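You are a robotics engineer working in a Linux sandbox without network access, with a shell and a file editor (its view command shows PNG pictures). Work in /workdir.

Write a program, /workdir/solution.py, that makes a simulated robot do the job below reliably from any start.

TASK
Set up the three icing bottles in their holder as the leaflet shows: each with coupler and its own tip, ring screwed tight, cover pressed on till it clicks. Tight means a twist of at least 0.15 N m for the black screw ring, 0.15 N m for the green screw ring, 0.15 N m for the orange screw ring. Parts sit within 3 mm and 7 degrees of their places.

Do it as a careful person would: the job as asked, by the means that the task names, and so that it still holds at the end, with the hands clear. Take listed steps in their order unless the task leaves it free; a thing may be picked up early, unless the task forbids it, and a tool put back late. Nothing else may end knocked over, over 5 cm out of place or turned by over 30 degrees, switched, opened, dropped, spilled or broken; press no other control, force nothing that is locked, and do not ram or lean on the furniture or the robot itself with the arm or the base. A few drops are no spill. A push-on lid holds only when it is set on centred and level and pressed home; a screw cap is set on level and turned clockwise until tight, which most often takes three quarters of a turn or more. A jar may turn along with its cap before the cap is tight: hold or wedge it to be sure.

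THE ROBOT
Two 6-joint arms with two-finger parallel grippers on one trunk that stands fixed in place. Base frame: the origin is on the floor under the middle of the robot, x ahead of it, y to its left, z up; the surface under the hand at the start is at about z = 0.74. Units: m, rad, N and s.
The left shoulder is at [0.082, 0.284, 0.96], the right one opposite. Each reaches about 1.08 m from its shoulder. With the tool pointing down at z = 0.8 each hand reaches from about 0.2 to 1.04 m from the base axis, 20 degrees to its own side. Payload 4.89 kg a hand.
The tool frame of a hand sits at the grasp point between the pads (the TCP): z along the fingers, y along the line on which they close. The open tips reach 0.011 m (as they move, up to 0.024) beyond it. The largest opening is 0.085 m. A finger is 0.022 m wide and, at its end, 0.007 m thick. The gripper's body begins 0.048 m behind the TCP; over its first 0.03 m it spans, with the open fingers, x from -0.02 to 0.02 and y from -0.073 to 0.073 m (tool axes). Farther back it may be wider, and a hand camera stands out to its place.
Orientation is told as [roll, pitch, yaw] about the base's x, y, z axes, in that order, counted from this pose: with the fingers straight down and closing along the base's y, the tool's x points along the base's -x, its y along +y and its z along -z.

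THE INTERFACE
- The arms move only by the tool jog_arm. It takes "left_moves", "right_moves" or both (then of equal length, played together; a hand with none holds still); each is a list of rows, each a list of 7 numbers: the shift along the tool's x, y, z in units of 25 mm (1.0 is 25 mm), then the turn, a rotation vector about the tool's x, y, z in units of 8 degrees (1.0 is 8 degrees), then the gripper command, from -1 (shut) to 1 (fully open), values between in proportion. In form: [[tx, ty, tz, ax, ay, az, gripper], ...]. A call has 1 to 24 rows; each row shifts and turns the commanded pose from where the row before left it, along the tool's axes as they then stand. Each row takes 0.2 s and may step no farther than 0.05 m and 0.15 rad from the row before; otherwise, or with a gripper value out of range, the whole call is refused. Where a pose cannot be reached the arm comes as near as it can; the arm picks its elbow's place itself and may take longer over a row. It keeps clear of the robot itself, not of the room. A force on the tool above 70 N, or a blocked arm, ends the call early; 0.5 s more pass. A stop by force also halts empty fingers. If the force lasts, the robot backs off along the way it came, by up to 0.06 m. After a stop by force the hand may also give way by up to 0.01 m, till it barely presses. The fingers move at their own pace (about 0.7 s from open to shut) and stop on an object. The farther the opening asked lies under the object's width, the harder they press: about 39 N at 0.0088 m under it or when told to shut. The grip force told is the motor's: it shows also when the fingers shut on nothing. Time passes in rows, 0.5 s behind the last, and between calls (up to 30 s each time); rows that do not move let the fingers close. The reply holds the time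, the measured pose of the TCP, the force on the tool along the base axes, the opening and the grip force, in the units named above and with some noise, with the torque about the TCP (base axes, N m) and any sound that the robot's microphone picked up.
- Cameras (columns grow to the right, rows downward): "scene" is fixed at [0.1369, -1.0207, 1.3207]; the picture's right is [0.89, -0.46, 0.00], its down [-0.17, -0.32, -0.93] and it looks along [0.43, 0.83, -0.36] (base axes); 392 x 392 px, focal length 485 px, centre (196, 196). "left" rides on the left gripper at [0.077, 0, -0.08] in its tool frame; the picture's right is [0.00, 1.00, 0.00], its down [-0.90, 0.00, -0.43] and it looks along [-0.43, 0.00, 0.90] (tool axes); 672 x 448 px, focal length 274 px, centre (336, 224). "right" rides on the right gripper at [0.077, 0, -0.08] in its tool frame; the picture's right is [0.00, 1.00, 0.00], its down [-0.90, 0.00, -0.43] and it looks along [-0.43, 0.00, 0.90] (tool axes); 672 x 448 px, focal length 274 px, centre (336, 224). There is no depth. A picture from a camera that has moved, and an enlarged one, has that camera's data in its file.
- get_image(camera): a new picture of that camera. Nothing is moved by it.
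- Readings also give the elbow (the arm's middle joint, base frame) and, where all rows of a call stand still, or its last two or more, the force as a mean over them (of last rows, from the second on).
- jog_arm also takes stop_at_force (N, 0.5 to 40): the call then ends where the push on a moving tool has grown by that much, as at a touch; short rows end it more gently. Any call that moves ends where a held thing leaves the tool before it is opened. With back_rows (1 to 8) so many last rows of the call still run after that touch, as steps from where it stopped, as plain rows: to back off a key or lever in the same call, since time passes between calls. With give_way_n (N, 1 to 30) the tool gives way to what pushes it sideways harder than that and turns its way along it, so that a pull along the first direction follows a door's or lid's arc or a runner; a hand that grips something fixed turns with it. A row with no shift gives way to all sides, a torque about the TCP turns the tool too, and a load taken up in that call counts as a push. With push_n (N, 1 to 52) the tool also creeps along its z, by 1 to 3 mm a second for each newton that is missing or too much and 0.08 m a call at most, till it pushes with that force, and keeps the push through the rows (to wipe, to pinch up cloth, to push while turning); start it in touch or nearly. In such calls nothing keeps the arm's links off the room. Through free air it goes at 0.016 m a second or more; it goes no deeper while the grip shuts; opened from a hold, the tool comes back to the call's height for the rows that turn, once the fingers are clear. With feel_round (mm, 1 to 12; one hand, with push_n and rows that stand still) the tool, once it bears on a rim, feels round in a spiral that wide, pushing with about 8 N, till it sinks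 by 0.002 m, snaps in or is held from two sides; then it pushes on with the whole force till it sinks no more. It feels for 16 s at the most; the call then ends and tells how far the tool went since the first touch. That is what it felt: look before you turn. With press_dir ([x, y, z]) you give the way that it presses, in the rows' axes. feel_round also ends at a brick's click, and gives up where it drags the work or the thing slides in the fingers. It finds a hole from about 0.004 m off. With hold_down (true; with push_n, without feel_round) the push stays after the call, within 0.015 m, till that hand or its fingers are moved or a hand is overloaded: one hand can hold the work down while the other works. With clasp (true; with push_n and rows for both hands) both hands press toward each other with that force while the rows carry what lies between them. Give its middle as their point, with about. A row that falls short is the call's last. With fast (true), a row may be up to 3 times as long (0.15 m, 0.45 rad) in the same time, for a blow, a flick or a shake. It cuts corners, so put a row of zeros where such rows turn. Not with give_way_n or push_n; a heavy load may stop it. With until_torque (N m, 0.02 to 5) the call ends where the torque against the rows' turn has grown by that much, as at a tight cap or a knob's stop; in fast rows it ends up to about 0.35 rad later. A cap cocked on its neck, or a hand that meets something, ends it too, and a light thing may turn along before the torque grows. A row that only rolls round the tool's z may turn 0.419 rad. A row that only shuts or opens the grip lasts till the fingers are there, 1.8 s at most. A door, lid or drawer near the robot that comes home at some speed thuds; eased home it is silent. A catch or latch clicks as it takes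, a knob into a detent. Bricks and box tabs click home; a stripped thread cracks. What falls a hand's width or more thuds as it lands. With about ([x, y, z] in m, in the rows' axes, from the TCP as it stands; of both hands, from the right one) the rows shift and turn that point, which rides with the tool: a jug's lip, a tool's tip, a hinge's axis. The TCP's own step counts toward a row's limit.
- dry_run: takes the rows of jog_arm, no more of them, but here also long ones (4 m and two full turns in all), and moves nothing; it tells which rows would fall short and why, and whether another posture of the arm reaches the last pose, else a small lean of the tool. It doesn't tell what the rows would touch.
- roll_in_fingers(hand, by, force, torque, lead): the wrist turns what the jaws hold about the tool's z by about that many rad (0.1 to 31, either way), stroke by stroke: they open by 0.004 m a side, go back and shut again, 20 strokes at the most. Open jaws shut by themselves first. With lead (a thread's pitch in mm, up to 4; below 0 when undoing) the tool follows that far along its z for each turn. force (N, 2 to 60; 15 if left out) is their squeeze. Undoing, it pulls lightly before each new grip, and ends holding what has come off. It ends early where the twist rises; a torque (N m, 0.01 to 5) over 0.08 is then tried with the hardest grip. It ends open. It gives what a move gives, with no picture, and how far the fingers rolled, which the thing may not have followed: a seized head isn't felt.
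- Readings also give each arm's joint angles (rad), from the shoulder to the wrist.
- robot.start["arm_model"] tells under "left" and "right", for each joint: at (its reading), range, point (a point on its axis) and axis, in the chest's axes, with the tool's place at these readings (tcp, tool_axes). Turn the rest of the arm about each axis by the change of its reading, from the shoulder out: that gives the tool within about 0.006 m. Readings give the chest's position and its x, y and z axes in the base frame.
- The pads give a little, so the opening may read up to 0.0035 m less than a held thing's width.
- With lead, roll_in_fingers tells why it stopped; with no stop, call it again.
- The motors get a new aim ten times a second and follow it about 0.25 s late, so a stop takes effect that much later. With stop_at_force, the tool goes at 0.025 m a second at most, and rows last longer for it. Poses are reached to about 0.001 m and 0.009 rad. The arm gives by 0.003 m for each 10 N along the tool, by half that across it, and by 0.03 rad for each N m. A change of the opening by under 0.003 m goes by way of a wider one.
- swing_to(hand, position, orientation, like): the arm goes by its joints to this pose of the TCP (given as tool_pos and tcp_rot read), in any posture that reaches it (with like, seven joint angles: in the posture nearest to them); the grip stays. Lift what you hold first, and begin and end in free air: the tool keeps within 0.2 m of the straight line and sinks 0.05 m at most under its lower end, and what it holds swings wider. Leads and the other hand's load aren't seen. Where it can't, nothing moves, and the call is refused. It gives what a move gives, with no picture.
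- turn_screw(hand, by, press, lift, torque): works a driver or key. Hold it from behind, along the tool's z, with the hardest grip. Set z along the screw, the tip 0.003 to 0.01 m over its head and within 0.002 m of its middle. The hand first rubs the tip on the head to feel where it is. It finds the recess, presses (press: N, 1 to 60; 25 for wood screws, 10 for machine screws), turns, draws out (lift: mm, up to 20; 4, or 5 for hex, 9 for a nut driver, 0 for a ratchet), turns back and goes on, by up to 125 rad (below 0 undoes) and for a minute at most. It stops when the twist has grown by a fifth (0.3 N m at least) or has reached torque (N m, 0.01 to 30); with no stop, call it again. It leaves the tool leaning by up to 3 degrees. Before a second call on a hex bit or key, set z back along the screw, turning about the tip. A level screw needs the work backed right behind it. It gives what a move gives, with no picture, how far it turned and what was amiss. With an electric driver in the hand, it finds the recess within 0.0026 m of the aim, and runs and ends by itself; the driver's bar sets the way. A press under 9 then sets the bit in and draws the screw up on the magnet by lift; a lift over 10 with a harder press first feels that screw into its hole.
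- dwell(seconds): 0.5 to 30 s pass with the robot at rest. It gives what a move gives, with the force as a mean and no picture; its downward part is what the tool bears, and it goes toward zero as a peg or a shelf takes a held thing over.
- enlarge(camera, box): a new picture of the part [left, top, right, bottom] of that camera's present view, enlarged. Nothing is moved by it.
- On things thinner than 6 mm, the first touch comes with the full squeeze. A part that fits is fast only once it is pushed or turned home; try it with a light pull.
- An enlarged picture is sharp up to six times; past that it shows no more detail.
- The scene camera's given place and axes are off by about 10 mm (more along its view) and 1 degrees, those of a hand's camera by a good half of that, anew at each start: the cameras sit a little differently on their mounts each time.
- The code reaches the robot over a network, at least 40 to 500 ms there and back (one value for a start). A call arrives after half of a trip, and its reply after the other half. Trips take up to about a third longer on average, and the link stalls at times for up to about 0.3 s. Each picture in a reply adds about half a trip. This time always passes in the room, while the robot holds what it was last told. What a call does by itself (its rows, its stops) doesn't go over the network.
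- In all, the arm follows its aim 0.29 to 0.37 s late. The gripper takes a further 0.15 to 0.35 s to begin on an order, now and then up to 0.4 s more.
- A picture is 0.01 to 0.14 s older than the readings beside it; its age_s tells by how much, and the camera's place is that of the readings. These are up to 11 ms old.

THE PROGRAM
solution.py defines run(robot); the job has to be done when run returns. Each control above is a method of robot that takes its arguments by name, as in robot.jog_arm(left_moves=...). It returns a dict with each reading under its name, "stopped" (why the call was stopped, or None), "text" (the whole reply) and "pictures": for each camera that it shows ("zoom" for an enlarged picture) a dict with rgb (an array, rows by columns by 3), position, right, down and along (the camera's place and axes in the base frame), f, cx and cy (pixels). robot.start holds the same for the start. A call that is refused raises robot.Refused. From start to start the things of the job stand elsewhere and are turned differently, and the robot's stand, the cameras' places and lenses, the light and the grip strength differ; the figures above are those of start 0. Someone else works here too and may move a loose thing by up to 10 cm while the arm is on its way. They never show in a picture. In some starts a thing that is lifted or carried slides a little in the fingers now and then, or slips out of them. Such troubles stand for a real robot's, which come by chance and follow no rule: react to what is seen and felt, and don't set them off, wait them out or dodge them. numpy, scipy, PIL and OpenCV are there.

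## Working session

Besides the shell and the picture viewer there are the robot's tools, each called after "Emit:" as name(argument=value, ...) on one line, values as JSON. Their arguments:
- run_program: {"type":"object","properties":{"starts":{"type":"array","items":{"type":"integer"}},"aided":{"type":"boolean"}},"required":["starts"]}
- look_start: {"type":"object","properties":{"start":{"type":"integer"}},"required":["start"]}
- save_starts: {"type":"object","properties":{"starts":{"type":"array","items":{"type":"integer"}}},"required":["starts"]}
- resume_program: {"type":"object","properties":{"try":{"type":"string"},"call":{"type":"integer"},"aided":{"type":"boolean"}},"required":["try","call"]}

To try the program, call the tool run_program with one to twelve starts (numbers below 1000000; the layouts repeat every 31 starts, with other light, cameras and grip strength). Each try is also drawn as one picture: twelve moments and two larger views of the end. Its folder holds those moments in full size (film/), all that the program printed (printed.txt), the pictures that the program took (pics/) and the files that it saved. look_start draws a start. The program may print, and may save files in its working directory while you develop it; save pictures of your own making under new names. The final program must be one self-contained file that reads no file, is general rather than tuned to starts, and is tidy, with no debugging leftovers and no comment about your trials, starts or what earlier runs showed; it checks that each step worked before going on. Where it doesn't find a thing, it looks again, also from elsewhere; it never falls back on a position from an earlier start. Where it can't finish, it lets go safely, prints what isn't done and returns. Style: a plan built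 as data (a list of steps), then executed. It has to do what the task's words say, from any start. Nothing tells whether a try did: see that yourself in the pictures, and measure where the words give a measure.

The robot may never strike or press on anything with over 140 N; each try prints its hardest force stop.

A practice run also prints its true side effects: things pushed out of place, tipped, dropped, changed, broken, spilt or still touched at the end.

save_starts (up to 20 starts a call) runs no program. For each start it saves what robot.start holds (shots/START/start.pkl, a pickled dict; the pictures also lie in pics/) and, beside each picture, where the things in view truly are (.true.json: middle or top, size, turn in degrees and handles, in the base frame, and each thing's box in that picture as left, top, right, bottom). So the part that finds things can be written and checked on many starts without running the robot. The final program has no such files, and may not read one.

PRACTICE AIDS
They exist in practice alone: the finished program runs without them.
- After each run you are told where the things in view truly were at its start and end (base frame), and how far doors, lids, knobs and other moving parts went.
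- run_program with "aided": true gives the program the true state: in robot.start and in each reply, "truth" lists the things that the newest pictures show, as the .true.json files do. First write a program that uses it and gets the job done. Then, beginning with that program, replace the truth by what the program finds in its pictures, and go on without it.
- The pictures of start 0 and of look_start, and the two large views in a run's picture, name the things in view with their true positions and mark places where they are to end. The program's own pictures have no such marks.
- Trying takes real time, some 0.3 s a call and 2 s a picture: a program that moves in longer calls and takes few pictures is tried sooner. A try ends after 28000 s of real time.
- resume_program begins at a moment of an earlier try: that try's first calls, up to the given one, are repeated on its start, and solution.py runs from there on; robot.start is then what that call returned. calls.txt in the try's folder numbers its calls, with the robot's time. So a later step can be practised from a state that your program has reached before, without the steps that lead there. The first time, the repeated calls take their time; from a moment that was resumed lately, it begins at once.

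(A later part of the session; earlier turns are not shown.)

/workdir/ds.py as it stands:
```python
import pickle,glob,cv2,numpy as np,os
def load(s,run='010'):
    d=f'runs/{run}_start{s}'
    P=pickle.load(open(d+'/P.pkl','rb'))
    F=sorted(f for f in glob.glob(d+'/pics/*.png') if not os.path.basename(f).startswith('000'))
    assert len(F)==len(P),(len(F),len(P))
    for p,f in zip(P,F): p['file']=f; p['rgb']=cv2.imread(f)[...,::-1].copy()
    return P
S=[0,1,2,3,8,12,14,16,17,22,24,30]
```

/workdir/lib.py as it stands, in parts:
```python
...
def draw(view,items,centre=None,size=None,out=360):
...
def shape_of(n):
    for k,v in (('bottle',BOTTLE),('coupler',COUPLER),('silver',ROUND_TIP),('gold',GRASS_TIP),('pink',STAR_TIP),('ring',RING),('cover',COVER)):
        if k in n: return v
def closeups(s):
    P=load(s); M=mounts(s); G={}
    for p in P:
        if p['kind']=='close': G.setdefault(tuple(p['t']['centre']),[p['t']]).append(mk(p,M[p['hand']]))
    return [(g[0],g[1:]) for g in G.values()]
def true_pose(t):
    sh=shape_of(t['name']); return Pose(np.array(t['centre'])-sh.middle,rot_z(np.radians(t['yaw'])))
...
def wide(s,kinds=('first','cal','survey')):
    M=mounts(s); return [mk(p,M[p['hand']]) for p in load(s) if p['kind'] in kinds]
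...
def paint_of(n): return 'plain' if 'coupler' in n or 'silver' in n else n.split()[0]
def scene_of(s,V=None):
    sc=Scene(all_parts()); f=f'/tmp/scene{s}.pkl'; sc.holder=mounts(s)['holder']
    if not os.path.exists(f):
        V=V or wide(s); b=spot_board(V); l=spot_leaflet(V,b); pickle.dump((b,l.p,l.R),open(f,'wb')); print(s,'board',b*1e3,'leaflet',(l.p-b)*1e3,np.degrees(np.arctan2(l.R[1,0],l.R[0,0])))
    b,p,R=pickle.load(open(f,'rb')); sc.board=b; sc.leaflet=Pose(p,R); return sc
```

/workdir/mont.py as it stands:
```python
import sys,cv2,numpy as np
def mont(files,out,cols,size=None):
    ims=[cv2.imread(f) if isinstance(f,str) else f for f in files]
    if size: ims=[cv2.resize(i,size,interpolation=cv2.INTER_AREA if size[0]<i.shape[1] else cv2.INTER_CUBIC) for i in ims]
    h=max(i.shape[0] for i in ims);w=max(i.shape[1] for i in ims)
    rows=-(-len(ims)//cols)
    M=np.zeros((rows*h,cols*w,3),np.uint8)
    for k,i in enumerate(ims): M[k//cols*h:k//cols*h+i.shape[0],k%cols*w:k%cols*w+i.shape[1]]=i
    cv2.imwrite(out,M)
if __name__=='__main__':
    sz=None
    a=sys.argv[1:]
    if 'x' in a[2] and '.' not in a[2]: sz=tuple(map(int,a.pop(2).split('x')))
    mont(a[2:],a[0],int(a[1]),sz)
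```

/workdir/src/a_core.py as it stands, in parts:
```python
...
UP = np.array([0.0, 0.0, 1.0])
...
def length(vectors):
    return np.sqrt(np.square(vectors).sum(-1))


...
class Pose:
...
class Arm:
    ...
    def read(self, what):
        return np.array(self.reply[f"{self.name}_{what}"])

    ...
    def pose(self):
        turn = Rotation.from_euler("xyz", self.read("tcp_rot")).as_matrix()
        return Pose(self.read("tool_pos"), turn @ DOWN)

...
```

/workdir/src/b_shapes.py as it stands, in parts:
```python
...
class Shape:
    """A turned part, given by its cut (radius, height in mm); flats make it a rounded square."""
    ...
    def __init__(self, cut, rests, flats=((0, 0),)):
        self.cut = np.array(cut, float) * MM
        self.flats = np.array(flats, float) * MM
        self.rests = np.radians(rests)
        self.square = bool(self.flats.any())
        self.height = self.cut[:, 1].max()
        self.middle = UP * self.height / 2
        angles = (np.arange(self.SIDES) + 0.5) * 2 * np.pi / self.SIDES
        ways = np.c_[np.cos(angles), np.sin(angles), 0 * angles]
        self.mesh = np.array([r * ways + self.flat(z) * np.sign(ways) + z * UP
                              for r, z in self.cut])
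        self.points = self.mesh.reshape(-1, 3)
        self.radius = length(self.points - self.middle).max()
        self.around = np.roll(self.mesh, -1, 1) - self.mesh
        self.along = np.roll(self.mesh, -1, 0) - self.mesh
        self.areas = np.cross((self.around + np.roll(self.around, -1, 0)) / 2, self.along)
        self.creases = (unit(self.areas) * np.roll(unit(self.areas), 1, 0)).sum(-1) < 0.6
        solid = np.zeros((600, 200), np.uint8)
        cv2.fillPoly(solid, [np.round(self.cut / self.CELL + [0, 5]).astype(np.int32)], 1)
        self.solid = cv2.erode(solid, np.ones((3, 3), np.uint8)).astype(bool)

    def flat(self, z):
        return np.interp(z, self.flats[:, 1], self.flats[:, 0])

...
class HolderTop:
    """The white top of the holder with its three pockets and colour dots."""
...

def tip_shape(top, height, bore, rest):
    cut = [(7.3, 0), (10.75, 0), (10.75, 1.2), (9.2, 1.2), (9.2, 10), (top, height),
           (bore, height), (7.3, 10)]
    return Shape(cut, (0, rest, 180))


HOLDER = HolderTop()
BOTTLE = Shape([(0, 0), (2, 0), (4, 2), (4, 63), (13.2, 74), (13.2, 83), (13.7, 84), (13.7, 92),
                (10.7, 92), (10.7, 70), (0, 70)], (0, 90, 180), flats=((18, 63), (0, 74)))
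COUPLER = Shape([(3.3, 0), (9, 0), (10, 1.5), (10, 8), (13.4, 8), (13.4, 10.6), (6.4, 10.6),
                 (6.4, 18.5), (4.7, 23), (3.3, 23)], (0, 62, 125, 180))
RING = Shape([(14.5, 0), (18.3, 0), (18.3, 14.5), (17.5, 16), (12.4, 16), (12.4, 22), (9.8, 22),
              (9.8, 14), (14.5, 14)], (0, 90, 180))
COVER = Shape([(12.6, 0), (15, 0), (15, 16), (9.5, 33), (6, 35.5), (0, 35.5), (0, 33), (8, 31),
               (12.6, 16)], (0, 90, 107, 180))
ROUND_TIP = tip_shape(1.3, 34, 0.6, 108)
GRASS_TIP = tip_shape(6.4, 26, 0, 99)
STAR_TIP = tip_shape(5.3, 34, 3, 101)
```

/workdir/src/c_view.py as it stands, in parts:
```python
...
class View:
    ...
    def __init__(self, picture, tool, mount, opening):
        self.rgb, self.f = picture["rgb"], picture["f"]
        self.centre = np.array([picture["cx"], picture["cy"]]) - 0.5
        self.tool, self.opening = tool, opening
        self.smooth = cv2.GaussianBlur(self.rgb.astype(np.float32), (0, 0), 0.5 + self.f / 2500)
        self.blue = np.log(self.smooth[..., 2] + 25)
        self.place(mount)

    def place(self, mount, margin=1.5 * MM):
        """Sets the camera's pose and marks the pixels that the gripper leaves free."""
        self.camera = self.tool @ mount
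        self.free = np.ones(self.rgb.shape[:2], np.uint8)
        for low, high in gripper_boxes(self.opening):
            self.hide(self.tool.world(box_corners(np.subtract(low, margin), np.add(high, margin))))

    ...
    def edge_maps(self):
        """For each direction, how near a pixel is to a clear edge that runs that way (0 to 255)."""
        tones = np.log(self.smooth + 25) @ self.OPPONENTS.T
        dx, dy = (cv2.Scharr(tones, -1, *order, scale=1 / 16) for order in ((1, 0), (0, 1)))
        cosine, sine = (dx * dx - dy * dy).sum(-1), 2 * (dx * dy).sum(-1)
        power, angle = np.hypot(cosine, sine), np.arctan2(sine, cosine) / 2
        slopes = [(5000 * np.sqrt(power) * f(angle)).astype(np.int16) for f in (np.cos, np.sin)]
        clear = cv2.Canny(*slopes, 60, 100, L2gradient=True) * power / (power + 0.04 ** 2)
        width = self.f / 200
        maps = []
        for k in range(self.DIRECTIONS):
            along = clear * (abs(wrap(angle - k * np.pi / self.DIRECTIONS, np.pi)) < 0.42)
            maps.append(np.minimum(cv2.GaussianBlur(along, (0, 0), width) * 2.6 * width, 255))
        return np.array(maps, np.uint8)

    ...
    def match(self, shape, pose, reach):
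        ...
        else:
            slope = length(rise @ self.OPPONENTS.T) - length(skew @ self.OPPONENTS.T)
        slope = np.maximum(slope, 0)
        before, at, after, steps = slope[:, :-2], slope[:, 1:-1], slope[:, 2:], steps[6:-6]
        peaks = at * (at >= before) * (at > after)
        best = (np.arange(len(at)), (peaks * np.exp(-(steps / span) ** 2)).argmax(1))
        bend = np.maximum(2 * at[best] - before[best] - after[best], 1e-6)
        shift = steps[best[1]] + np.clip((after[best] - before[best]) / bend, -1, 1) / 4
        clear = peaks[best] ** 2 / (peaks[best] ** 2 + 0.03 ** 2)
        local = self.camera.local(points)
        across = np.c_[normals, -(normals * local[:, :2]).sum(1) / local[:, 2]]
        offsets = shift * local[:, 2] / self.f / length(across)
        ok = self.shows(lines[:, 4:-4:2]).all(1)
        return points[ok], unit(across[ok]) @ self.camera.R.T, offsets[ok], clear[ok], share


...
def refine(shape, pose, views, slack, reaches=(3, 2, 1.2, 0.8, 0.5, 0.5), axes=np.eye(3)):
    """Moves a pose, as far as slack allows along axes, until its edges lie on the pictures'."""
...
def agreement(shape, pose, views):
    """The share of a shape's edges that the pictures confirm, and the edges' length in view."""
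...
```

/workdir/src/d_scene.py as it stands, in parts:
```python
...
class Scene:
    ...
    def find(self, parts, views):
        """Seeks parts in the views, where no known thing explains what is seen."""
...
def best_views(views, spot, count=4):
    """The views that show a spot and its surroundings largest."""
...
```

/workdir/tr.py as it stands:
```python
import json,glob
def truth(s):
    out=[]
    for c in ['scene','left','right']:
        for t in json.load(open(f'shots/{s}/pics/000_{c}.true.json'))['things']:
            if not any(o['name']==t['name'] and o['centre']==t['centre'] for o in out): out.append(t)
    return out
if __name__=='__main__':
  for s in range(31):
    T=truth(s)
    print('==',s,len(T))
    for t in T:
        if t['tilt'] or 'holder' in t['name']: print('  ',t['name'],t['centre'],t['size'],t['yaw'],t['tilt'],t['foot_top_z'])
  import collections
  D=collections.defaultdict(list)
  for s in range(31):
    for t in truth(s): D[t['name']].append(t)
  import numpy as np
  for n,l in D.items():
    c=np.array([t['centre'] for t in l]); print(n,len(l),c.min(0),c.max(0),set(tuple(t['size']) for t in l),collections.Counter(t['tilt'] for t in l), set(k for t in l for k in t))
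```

View /workdir/v/a.png

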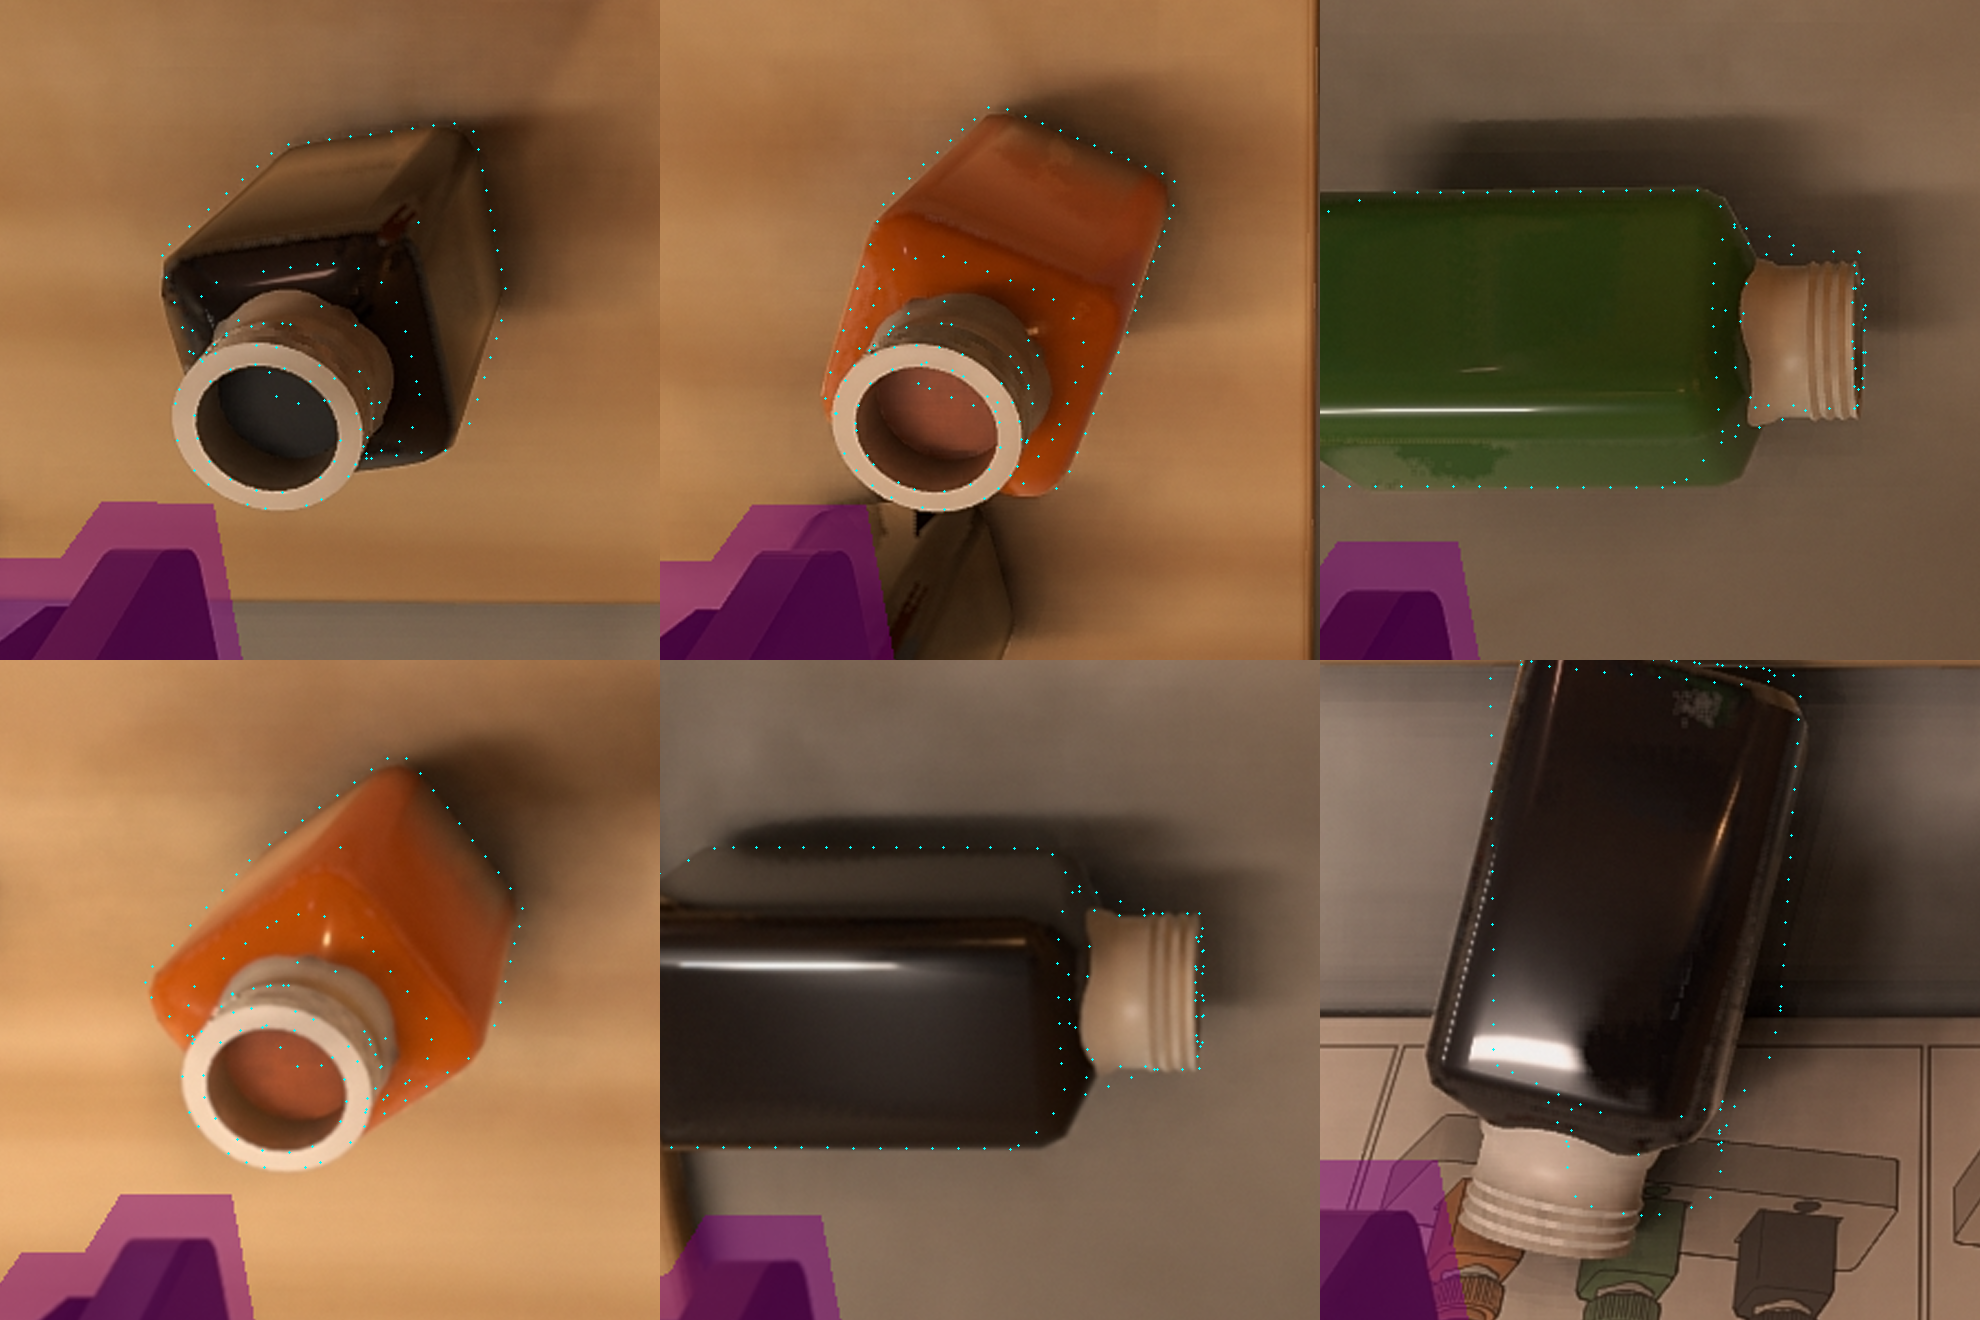

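```bash
cd /workdir && python3 - <<'E'
s=open('src/b_shapes.py').read()
s=s.replace("r * ways + self.flat(z) * np.sign(ways) + z * UP","r * ways + self.flat(z) * np.sign(r * ways) + z * UP")
open('src/b_shapes.py','w').write(s)
E
cat > t_shape.py <<'E'
from lib import *
F=pickle.load(open('odd.pkl','rb'))
def tip(x): return Shape([(x[0],0),(x[1],0),(x[1],x[2]),(x[3],x[2]),(x[4],x[5]),(x[6],x[7]),(x[8],x[7]),(x[8],x[7]-3),(x[0]-.3,10)],(0,))
D={'bottle':(lambda x:Shape([(0,0),(x[0]-x[1]-x[2],0),(x[0]-x[1],x[3]),(x[0]-x[1],x[4]),(x[5]-x[1],x[6]),(x[7],x[8]),(x[9],80),(x[9],83.5),(x[10],85),(x[10],92),(x[11],92),(x[11],x[12]),(0,x[12])],(0,),flats=((x[1],x[6]),(0,x[8]))),[22,15,1.5,2,66,20.5,70,14,76.5,13.2,13.6,10.7,78]),
'coupler':(lambda x:Shape([(x[0],0),(x[1],0),(x[2],x[3]),(x[2],x[4]),(x[5],x[4]),(x[5],x[6]),(x[7],x[6]),(x[7],x[8]),(x[9],x[10]),(x[11],x[10])],(0,)),[5,9,10,1.5,8,13.4,10.6,6.4,18.5,4.7,23,3.3]),
'ring':(lambda x:Shape([(14.5,0),(x[0],0),(x[0],x[1]),(x[2],x[3]),(x[4],x[3]),(x[4],x[5]-1),(x[6],x[5]),(x[7],x[5]),(x[7],x[8]),(14.5,x[8])],(0,)),[18.3,14.5,17.5,16,12.4,22,11.6,9.8,14]),
'cover':(lambda x:Shape([(x[0],0),(x[1],0),(x[2],x[3]),(x[4],x[5]),(x[6],x[7]),(0,x[8]),(0,33.5),(7,32),(x[0],15)],(0,)),[12.8,15.2,15,16,9.2,33,6,35.3,36]),
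'silver':(tip,[7.3,10.75,1.2,9.2,9.2,10,1.3,34,.6]),'gold':(tip,[7.3,10.75,1.2,9.2,9.2,10,6.4,26,.8]),'pink':(tip,[7.3,10.75,1.2,9.2,9.2,10,4.5,34,2])}
C=[(s,t,V) for s in S for t,V in closeups(s) if any(k in t['name'] for k in sys.argv[1:]) and not (s==17 and t['tilt'])]
for k in sys.argv[1:]:
    f,x=D[k]; x=np.array(x,float); sh=f(x)
    L=[[Pose(*F[s,tuple(t['centre'])]) if t['tilt'] else true_pose(t),V,t['tilt']] for s,t,V in C if k in t['name']]
    L=sorted(L,key=lambda l:-l[2])[:12]
    def sc(x): sh=f(x); return np.average([agreement(sh,p,V)[0] for p,V,_ in L],weights=[2 if l[2] else 1 for l in L])
    for step in (.8,.5,.4,.3,.2,.1):
        for l in L: l[0]=refine(f(x),l[0],l[1],FREE,(2,1,.6,.5))
        b=sc(x)
        for i in range(len(x)):
            for sg in (1,-1):
                y=x.copy(); y[i]+=sg*step
                if y[i]<.3: continue
                v=sc(y)
                if v>b+.001: x,b=y,v; break
    print(k,round(b,3),x,flush=True)
E
(python3 t_shape.py bottle cover pink & python3 t_shape.py coupler ring silver gold; wait)
```

```text
coupler 0.838 [ 5.   8.6 10.   1.8  8.  13.4 10.6  6.5 18.4  4.7 23.   3.3]
bottle 0.741 [21.7 14.5  1.9  2.9 66.  19.7 70.2 14.  76.5 13.2 14.1 10.5 78.5]
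cover 0.864 [12.8 15.1 14.4 16.4  9.2 33.2  7.2 34.9 36. ]
ring 0.783 [18.3 14.2 17.5 16.  12.5 22.  11.6  9.8 13.5]
pink 0.812 [ 7.3  10.75  0.9   9.2   9.2   8.3   5.   34.    2.  ]
silver 0.749 [ 7.3  10.75  1.1   9.2   9.1  10.5   1.3  33.7   0.7 ]
gold 0.889 [ 7.2  10.75  0.7   9.    9.2   8.7   6.4  26.    0.7 ]
```

```bash
cd /workdir && python3 - <<'E'
s=open('src/b_shapes.py').read()
s=s[:s.index('def tip_shape')]+'''def tip_shape(top, height, bore, rest):
    cut = [(7.3, 0), (10.75, 0), (10.75, 1), (9.1, 1), (9.1, 9.7), (top, height),
           (bore, height), (bore, height - 3), (7, 10)]
    return Shape(cut, (0, rest, 180))


HOLDER = HolderTop()
BOTTLE = Shape([(0, 0), (5.3, 0), (7.3, 2.9), (7.3, 66), (5.2, 70.2), (14, 76.5), (13.2, 80),
                (13.2, 83.5), (14, 85), (14, 92), (10.5, 92), (10.5, 78.5), (0, 78.5)],
               (0, 90, 180), flats=((14.5, 70.2), (0, 76.5)))
COUPLER = Shape([(5, 0), (8.6, 0), (10, 1.8), (10, 8), (13.4, 8), (13.4, 10.6), (6.5, 10.6),
                 (6.5, 18.4), (4.7, 23), (3.3, 23)], (0, 62, 125, 180))
RING = Shape([(14.5, 0), (18.3, 0), (18.3, 14.2), (17.5, 16), (12.5, 16), (12.5, 21), (11.6, 22),
              (9.8, 22), (9.8, 13.5), (14.5, 13.5)], (0, 90, 180))
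COVER = Shape([(12.8, 0), (15.2, 0), (14.5, 16.4), (9.2, 33.2), (7.2, 34.9), (0, 36), (0, 33.5),
               (7, 32), (12.6, 15)], (0, 92, 107, 180))
ROUND_TIP = tip_shape(1.3, 34, 0.7, 107)
GRASS_TIP = tip_shape(6.4, 26, 0.7, 99)
STAR_TIP = tip_shape(4.8, 34, 2, 101)
'''
open('src/b_shapes.py','w').write(s)
s=open('src/c_view.py').read()
s=s.replace("peaks[best] ** 2 / (peaks[best] ** 2 + 0.03 ** 2)","peaks[best] ** 2 / (peaks[best] ** 2 + self.faint ** 2)")
s=s.replace("power / (power + 0.04 ** 2)","power / (power + self.faint ** 2)").replace("*slopes, 60, 100,","*slopes, 50, 90,")
s=s.replace("        self.place(mount)\n\n    def place","        self.faint = 0.016 + 4 / self.f\n        self.place(mount)\n\n    def place")
open('src/c_view.py','w').write(s)
E
cat > t_find.py <<'E'
from lib import *
for s in map(int,sys.argv[1:]):
    V=wide(s,('survey','cal')); sc=scene_of(s); t0=time.time(); sc.find(sc.parts,V); T=truth(s); o=[]
    for p in sc.parts:
        c=[t for t in T[1:] if shape_of(t['name']) is p.shape and paint_of(t['name'])==p.paint]
        if p.pose is None: o.append(f'\n   MISSING {p.name} {[(t["centre"],t["tilt"]) for t in c]}'); continue
        t=min(c,key=lambda t:length(p.centre-t['centre'])); e=length(p.centre-t['centre'])*1e3; dt=np.degrees(p.pose.tilt)-t['tilt']
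        if e>2.5 or abs(dt)>5 or p.q<.55: o.append(f'\n   {p.name} q{p.q:.2f} err {e:.1f} tilt {t["tilt"]} {dt:+.0f}')
    print(s,round(time.time()-t0),np.array([p.q for p in sc.parts]),*o,flush=True)
E
(python3 t_find.py 0 1 2 3 8 12 & python3 t_find.py 14 16 17 22 24 30; wait)
```

```text
0 27 [0.69 0.72 0.8  0.7  0.69 0.69 0.61 0.66 0.66 0.62 0.69 0.72 0.8  0.71 0.63]
14 44 [0.64 0.65 0.69 0.68 0.66 0.72 0.71 0.7  0.66 0.77 0.7  0.69 0.61 0.58 0.69]
1 25 [0.74 0.78 0.76 0.73 0.8  0.78 0.78 0.86 0.78 0.79 0.74 0.75 0.77 0.73 0.42] 
   MISSING silver tip [([0.522, -0.328, 0.769], 0)]
16 17 [0.69 0.76 0.73 0.74 0.74 0.74 0.7  0.74 0.78 0.74 0.75 0.72 0.77 0.64 0.78]
2 18 [0.78 0.74 0.76 0.77 0.78 0.79 0.78 0.84 0.78 0.78 0.75 0.79 0.78 0.71 0.8 ]
3 15 [0.8  0.79 0.77 0.76 0.75 0.77 0.7  0.67 0.88 0.75 0.67 0.77 0.81 0.79 0.63]
17 32 [0.59 0.72 0.8  0.67 0.67 0.69 0.75 0.77 0.78 0.64 0.77 0.73 0.8  0.81 0.8 ] 
   black bottle q0.59 err 10.2 tilt 66 -2
8 20 [0.72 0.78 0.74 0.79 0.77 0.82 0.75 0.82 0.75 0.77 0.75 0.76 0.8  0.72 0.75]
22 20 [0.81 0.82 0.81 0.74 0.83 0.77 0.82 0.77 0.77 0.78 0.77 0.8  0.83 0.82 0.59]
12 22 [0.8  0.76 0.83 0.82 0.79 0.74 0.76 0.77 0.79 0.7  0.73 0.83 0.81 0.79 0.61] 
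   silver tip q0.61 err 869.1 tilt 0 +124
24 21 [0.78 0.74 0.79 0.78 0.76 0.76 0.8  0.69 0.82 0.8  0.76 0.8  0.8  0.8  0.63]
30 23 [0.74 0.75 0.74 0.73 0.78 0.78 0.8  0.8  0.82 0.79 0.76 0.77 0.75 0.8  0.77]
```

```bash
cd /workdir && (V=1 python3 t_find.py 1 12 | grep -E "silver|coupler" & V=1 python3 t_find.py 17 22 14 | grep -E "black bottle|silver|coupler" > /tmp/o; wait; cat /tmp/o); cat > t.py <<'E'
from lib import *
I=[]
for s in (1,12,0,24):
    V=wide(s,('survey','cal')); t=[t for t in truth(s) if 'silver' in t['name']][0]; c=np.array(t['centre']); print(c)
    I+=[draw(v,[],c,.045,240) for v in (best_views(V,c,8)*3)[:8]]
mont(I,'v/a.png',8)
E
python3 t.py
```

```text
      coupler False [0.59 0.31 0.76] 0.603042858533228
      coupler False [0.76 0.24 0.76] 0.7478933441288139
      coupler False [0.59 0.31 0.76] 0.603042858533228
      coupler False [ 0.8  -0.06  0.76] 0.3728643753803102
      coupler False [ 0.43 -0.64  0.76] 0.15261562309297533
      coupler True [0.59 0.31 0.76] 0.7660380561072452
      coupler False [ 0.8  -0.06  0.76] 0.3728643753803102
      coupler False [ 0.43 -0.64  0.76] 0.15261562309297533
      coupler False [ 0.53 -0.32  0.76] 0.34193620210790615
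      coupler True [ 0.8  -0.06  0.76] 0.7322750477786584
      silver tip False [ 0.43 -0.64  0.76] 0.14811021591070317
      silver tip False [0.77 0.45 0.76] 0.0797841782189837
      silver tip True [ 0.43 -0.64  0.76] 0.3685093011294432
      silver tip True [0.77 0.45 0.76] 0.3098679370916009
   MISSING silver tip [([0.522, -0.328, 0.769], 0)]
      coupler False [ 0.44 -0.    0.76] 0.8346720786858907
      coupler False [0.75 0.2  0.76] 0.8100813464599628
      coupler False [0.59 0.2  0.76] 0.7932081333154543
      silver tip False [ 0.44 -0.49  0.76] 0.300390106389139
      silver tip False [ 0.77 -0.49  0.76] 0.2925867764760021
      silver tip False [ 0.63 -0.49  0.76] 0.28015079666122666
      silver tip False [0.88 0.6  0.76] 0.11595537469507172
      silver tip True [ 0.44 -0.49  0.76] 0.44713582019837744
      silver tip True [ 0.77 -0.49  0.76] 0.43250058557374815
      silver tip True [ 0.63 -0.49  0.76] 0.42339724364712455
      silver tip True [0.88 0.6  0.76] 0.605316221163576
   silver tip q0.61 err 869.1 tilt 0 +124
      black bottle False [0.91 0.18 0.78] 0.3961734798354091
      black bottle False [0.63 0.6  0.78] 0.14581424496914813
      black bottle False [0.99 0.6  0.78] 0.19603109938619145
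      black bottle False [ 0.57 -0.17  0.78] 0.19415938988499837
      black bottle False [ 0.79 -0.11  0.78] 0.15565157910575428
      black bottle True [0.91 0.18 0.78] 0.5922781991617909
      black bottle True [0.63 0.6  0.78] 0.3140288978358425
      black bottle True [0.99 0.6  0.78] 0.5126788815961376
      black bottle True [ 0.57 -0.17  0.78] 0.26017936734513486
      black bottle True [ 0.79 -0.11  0.78] 0.22323667275342599
      coupler False [0.85 0.05 0.76] 0.7291375635131881
      coupler False [0.82 0.26 0.76] 0.8036823474044416
      coupler False [0.59 0.16 0.76] 0.807185604148828
      silver tip False [ 0.85 -0.05  0.76] 0.7996945552625239
   black bottle q0.59 err 10.2 tilt 66 -2
      black bottle False [0.56 0.37 0.78] 0.805263444334962
      coupler False [0.77 0.47 0.76] 0.7957923757195434
      coupler False [0.77 0.18 0.76] 0.8266984555466201
      coupler False [0.74 0.   0.76] 0.8172743625848071
      silver tip False [ 0.83 -0.19  0.76] 0.3621142664738059
      silver tip False [0.86 0.65 0.76] 0.1378813345810473
      silver tip False [0.81 0.66 0.76] 0.24163919138596743
      silver tip True [ 0.83 -0.19  0.76] 0.5860942765404732
      silver tip True [0.86 0.65 0.76] 0.3658316697101387
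      silver tip True [0.81 0.66 0.76] 0.5045826952406323
      black bottle False [0.74 0.39 0.78] 0.26723456552792274
      black bottle False [0.64 0.5  0.78] 0.12643098496574928
      black bottle False [ 0.77 -0.32  0.78] 0.15036500047534992
      black bottle True [0.74 0.39 0.78] 0.6404587512850917
      coupler False [0.91 0.24 0.76] 0.31440462326563
      coupler False [0.59 0.16 0.76] 0.6916394663940871
      coupler False [0.91 0.24 0.76] 0.31440462326563
      coupler False [0.55 0.27 0.76] 0.30864664809665077
      coupler False [0.86 0.51 0.76] 0.16715346551362115
      coupler False [ 0.89 -0.01  0.76] 0.33333799057310476
      coupler False [0.84 0.51 0.76] 0.16186687257163213
      coupler True [0.91 0.24 0.76] 0.5779511070773418
      coupler True [0.55 0.27 0.76] 0.6102097947436808
      coupler True [0.86 0.51 0.76] 0.2056984520721291
      coupler True [ 0.89 -0.01  0.76] 0.4137776257591368
      coupler True [0.84 0.51 0.76] 0.22938799232081944
      coupler False [0.91 0.24 0.76] 0.31440462326563
      coupler False [0.86 0.51 0.76] 0.16715346551362115
      coupler False [ 0.89 -0.01  0.76] 0.33333799057310476
      coupler False [0.84 0.51 0.76] 0.16186687257163213
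      coupler False [0.89 0.01 0.76] 0.3353539442178446
      coupler True [0.91 0.24 0.76] 0.5779511070773418
      coupler True [0.86 0.51 0.76] 0.2056984520721291
      coupler True [ 0.89 -0.01  0.76] 0.4137776257591368
      coupler True [0.84 0.51 0.76] 0.22938799232081944
      coupler True [0.89 0.01 0.76] 0.4136852379160069
      silver tip False [0.86 0.5  0.76] 0.04320901375051718
      silver tip False [ 0.88 -0.    0.76] 0.6862643402993852
[ 0.52 -0.33  0.77]
[ 0.45 -0.14  0.76]
[ 0.64 -0.25  0.77]
[ 0.86 -0.35  0.76]
```

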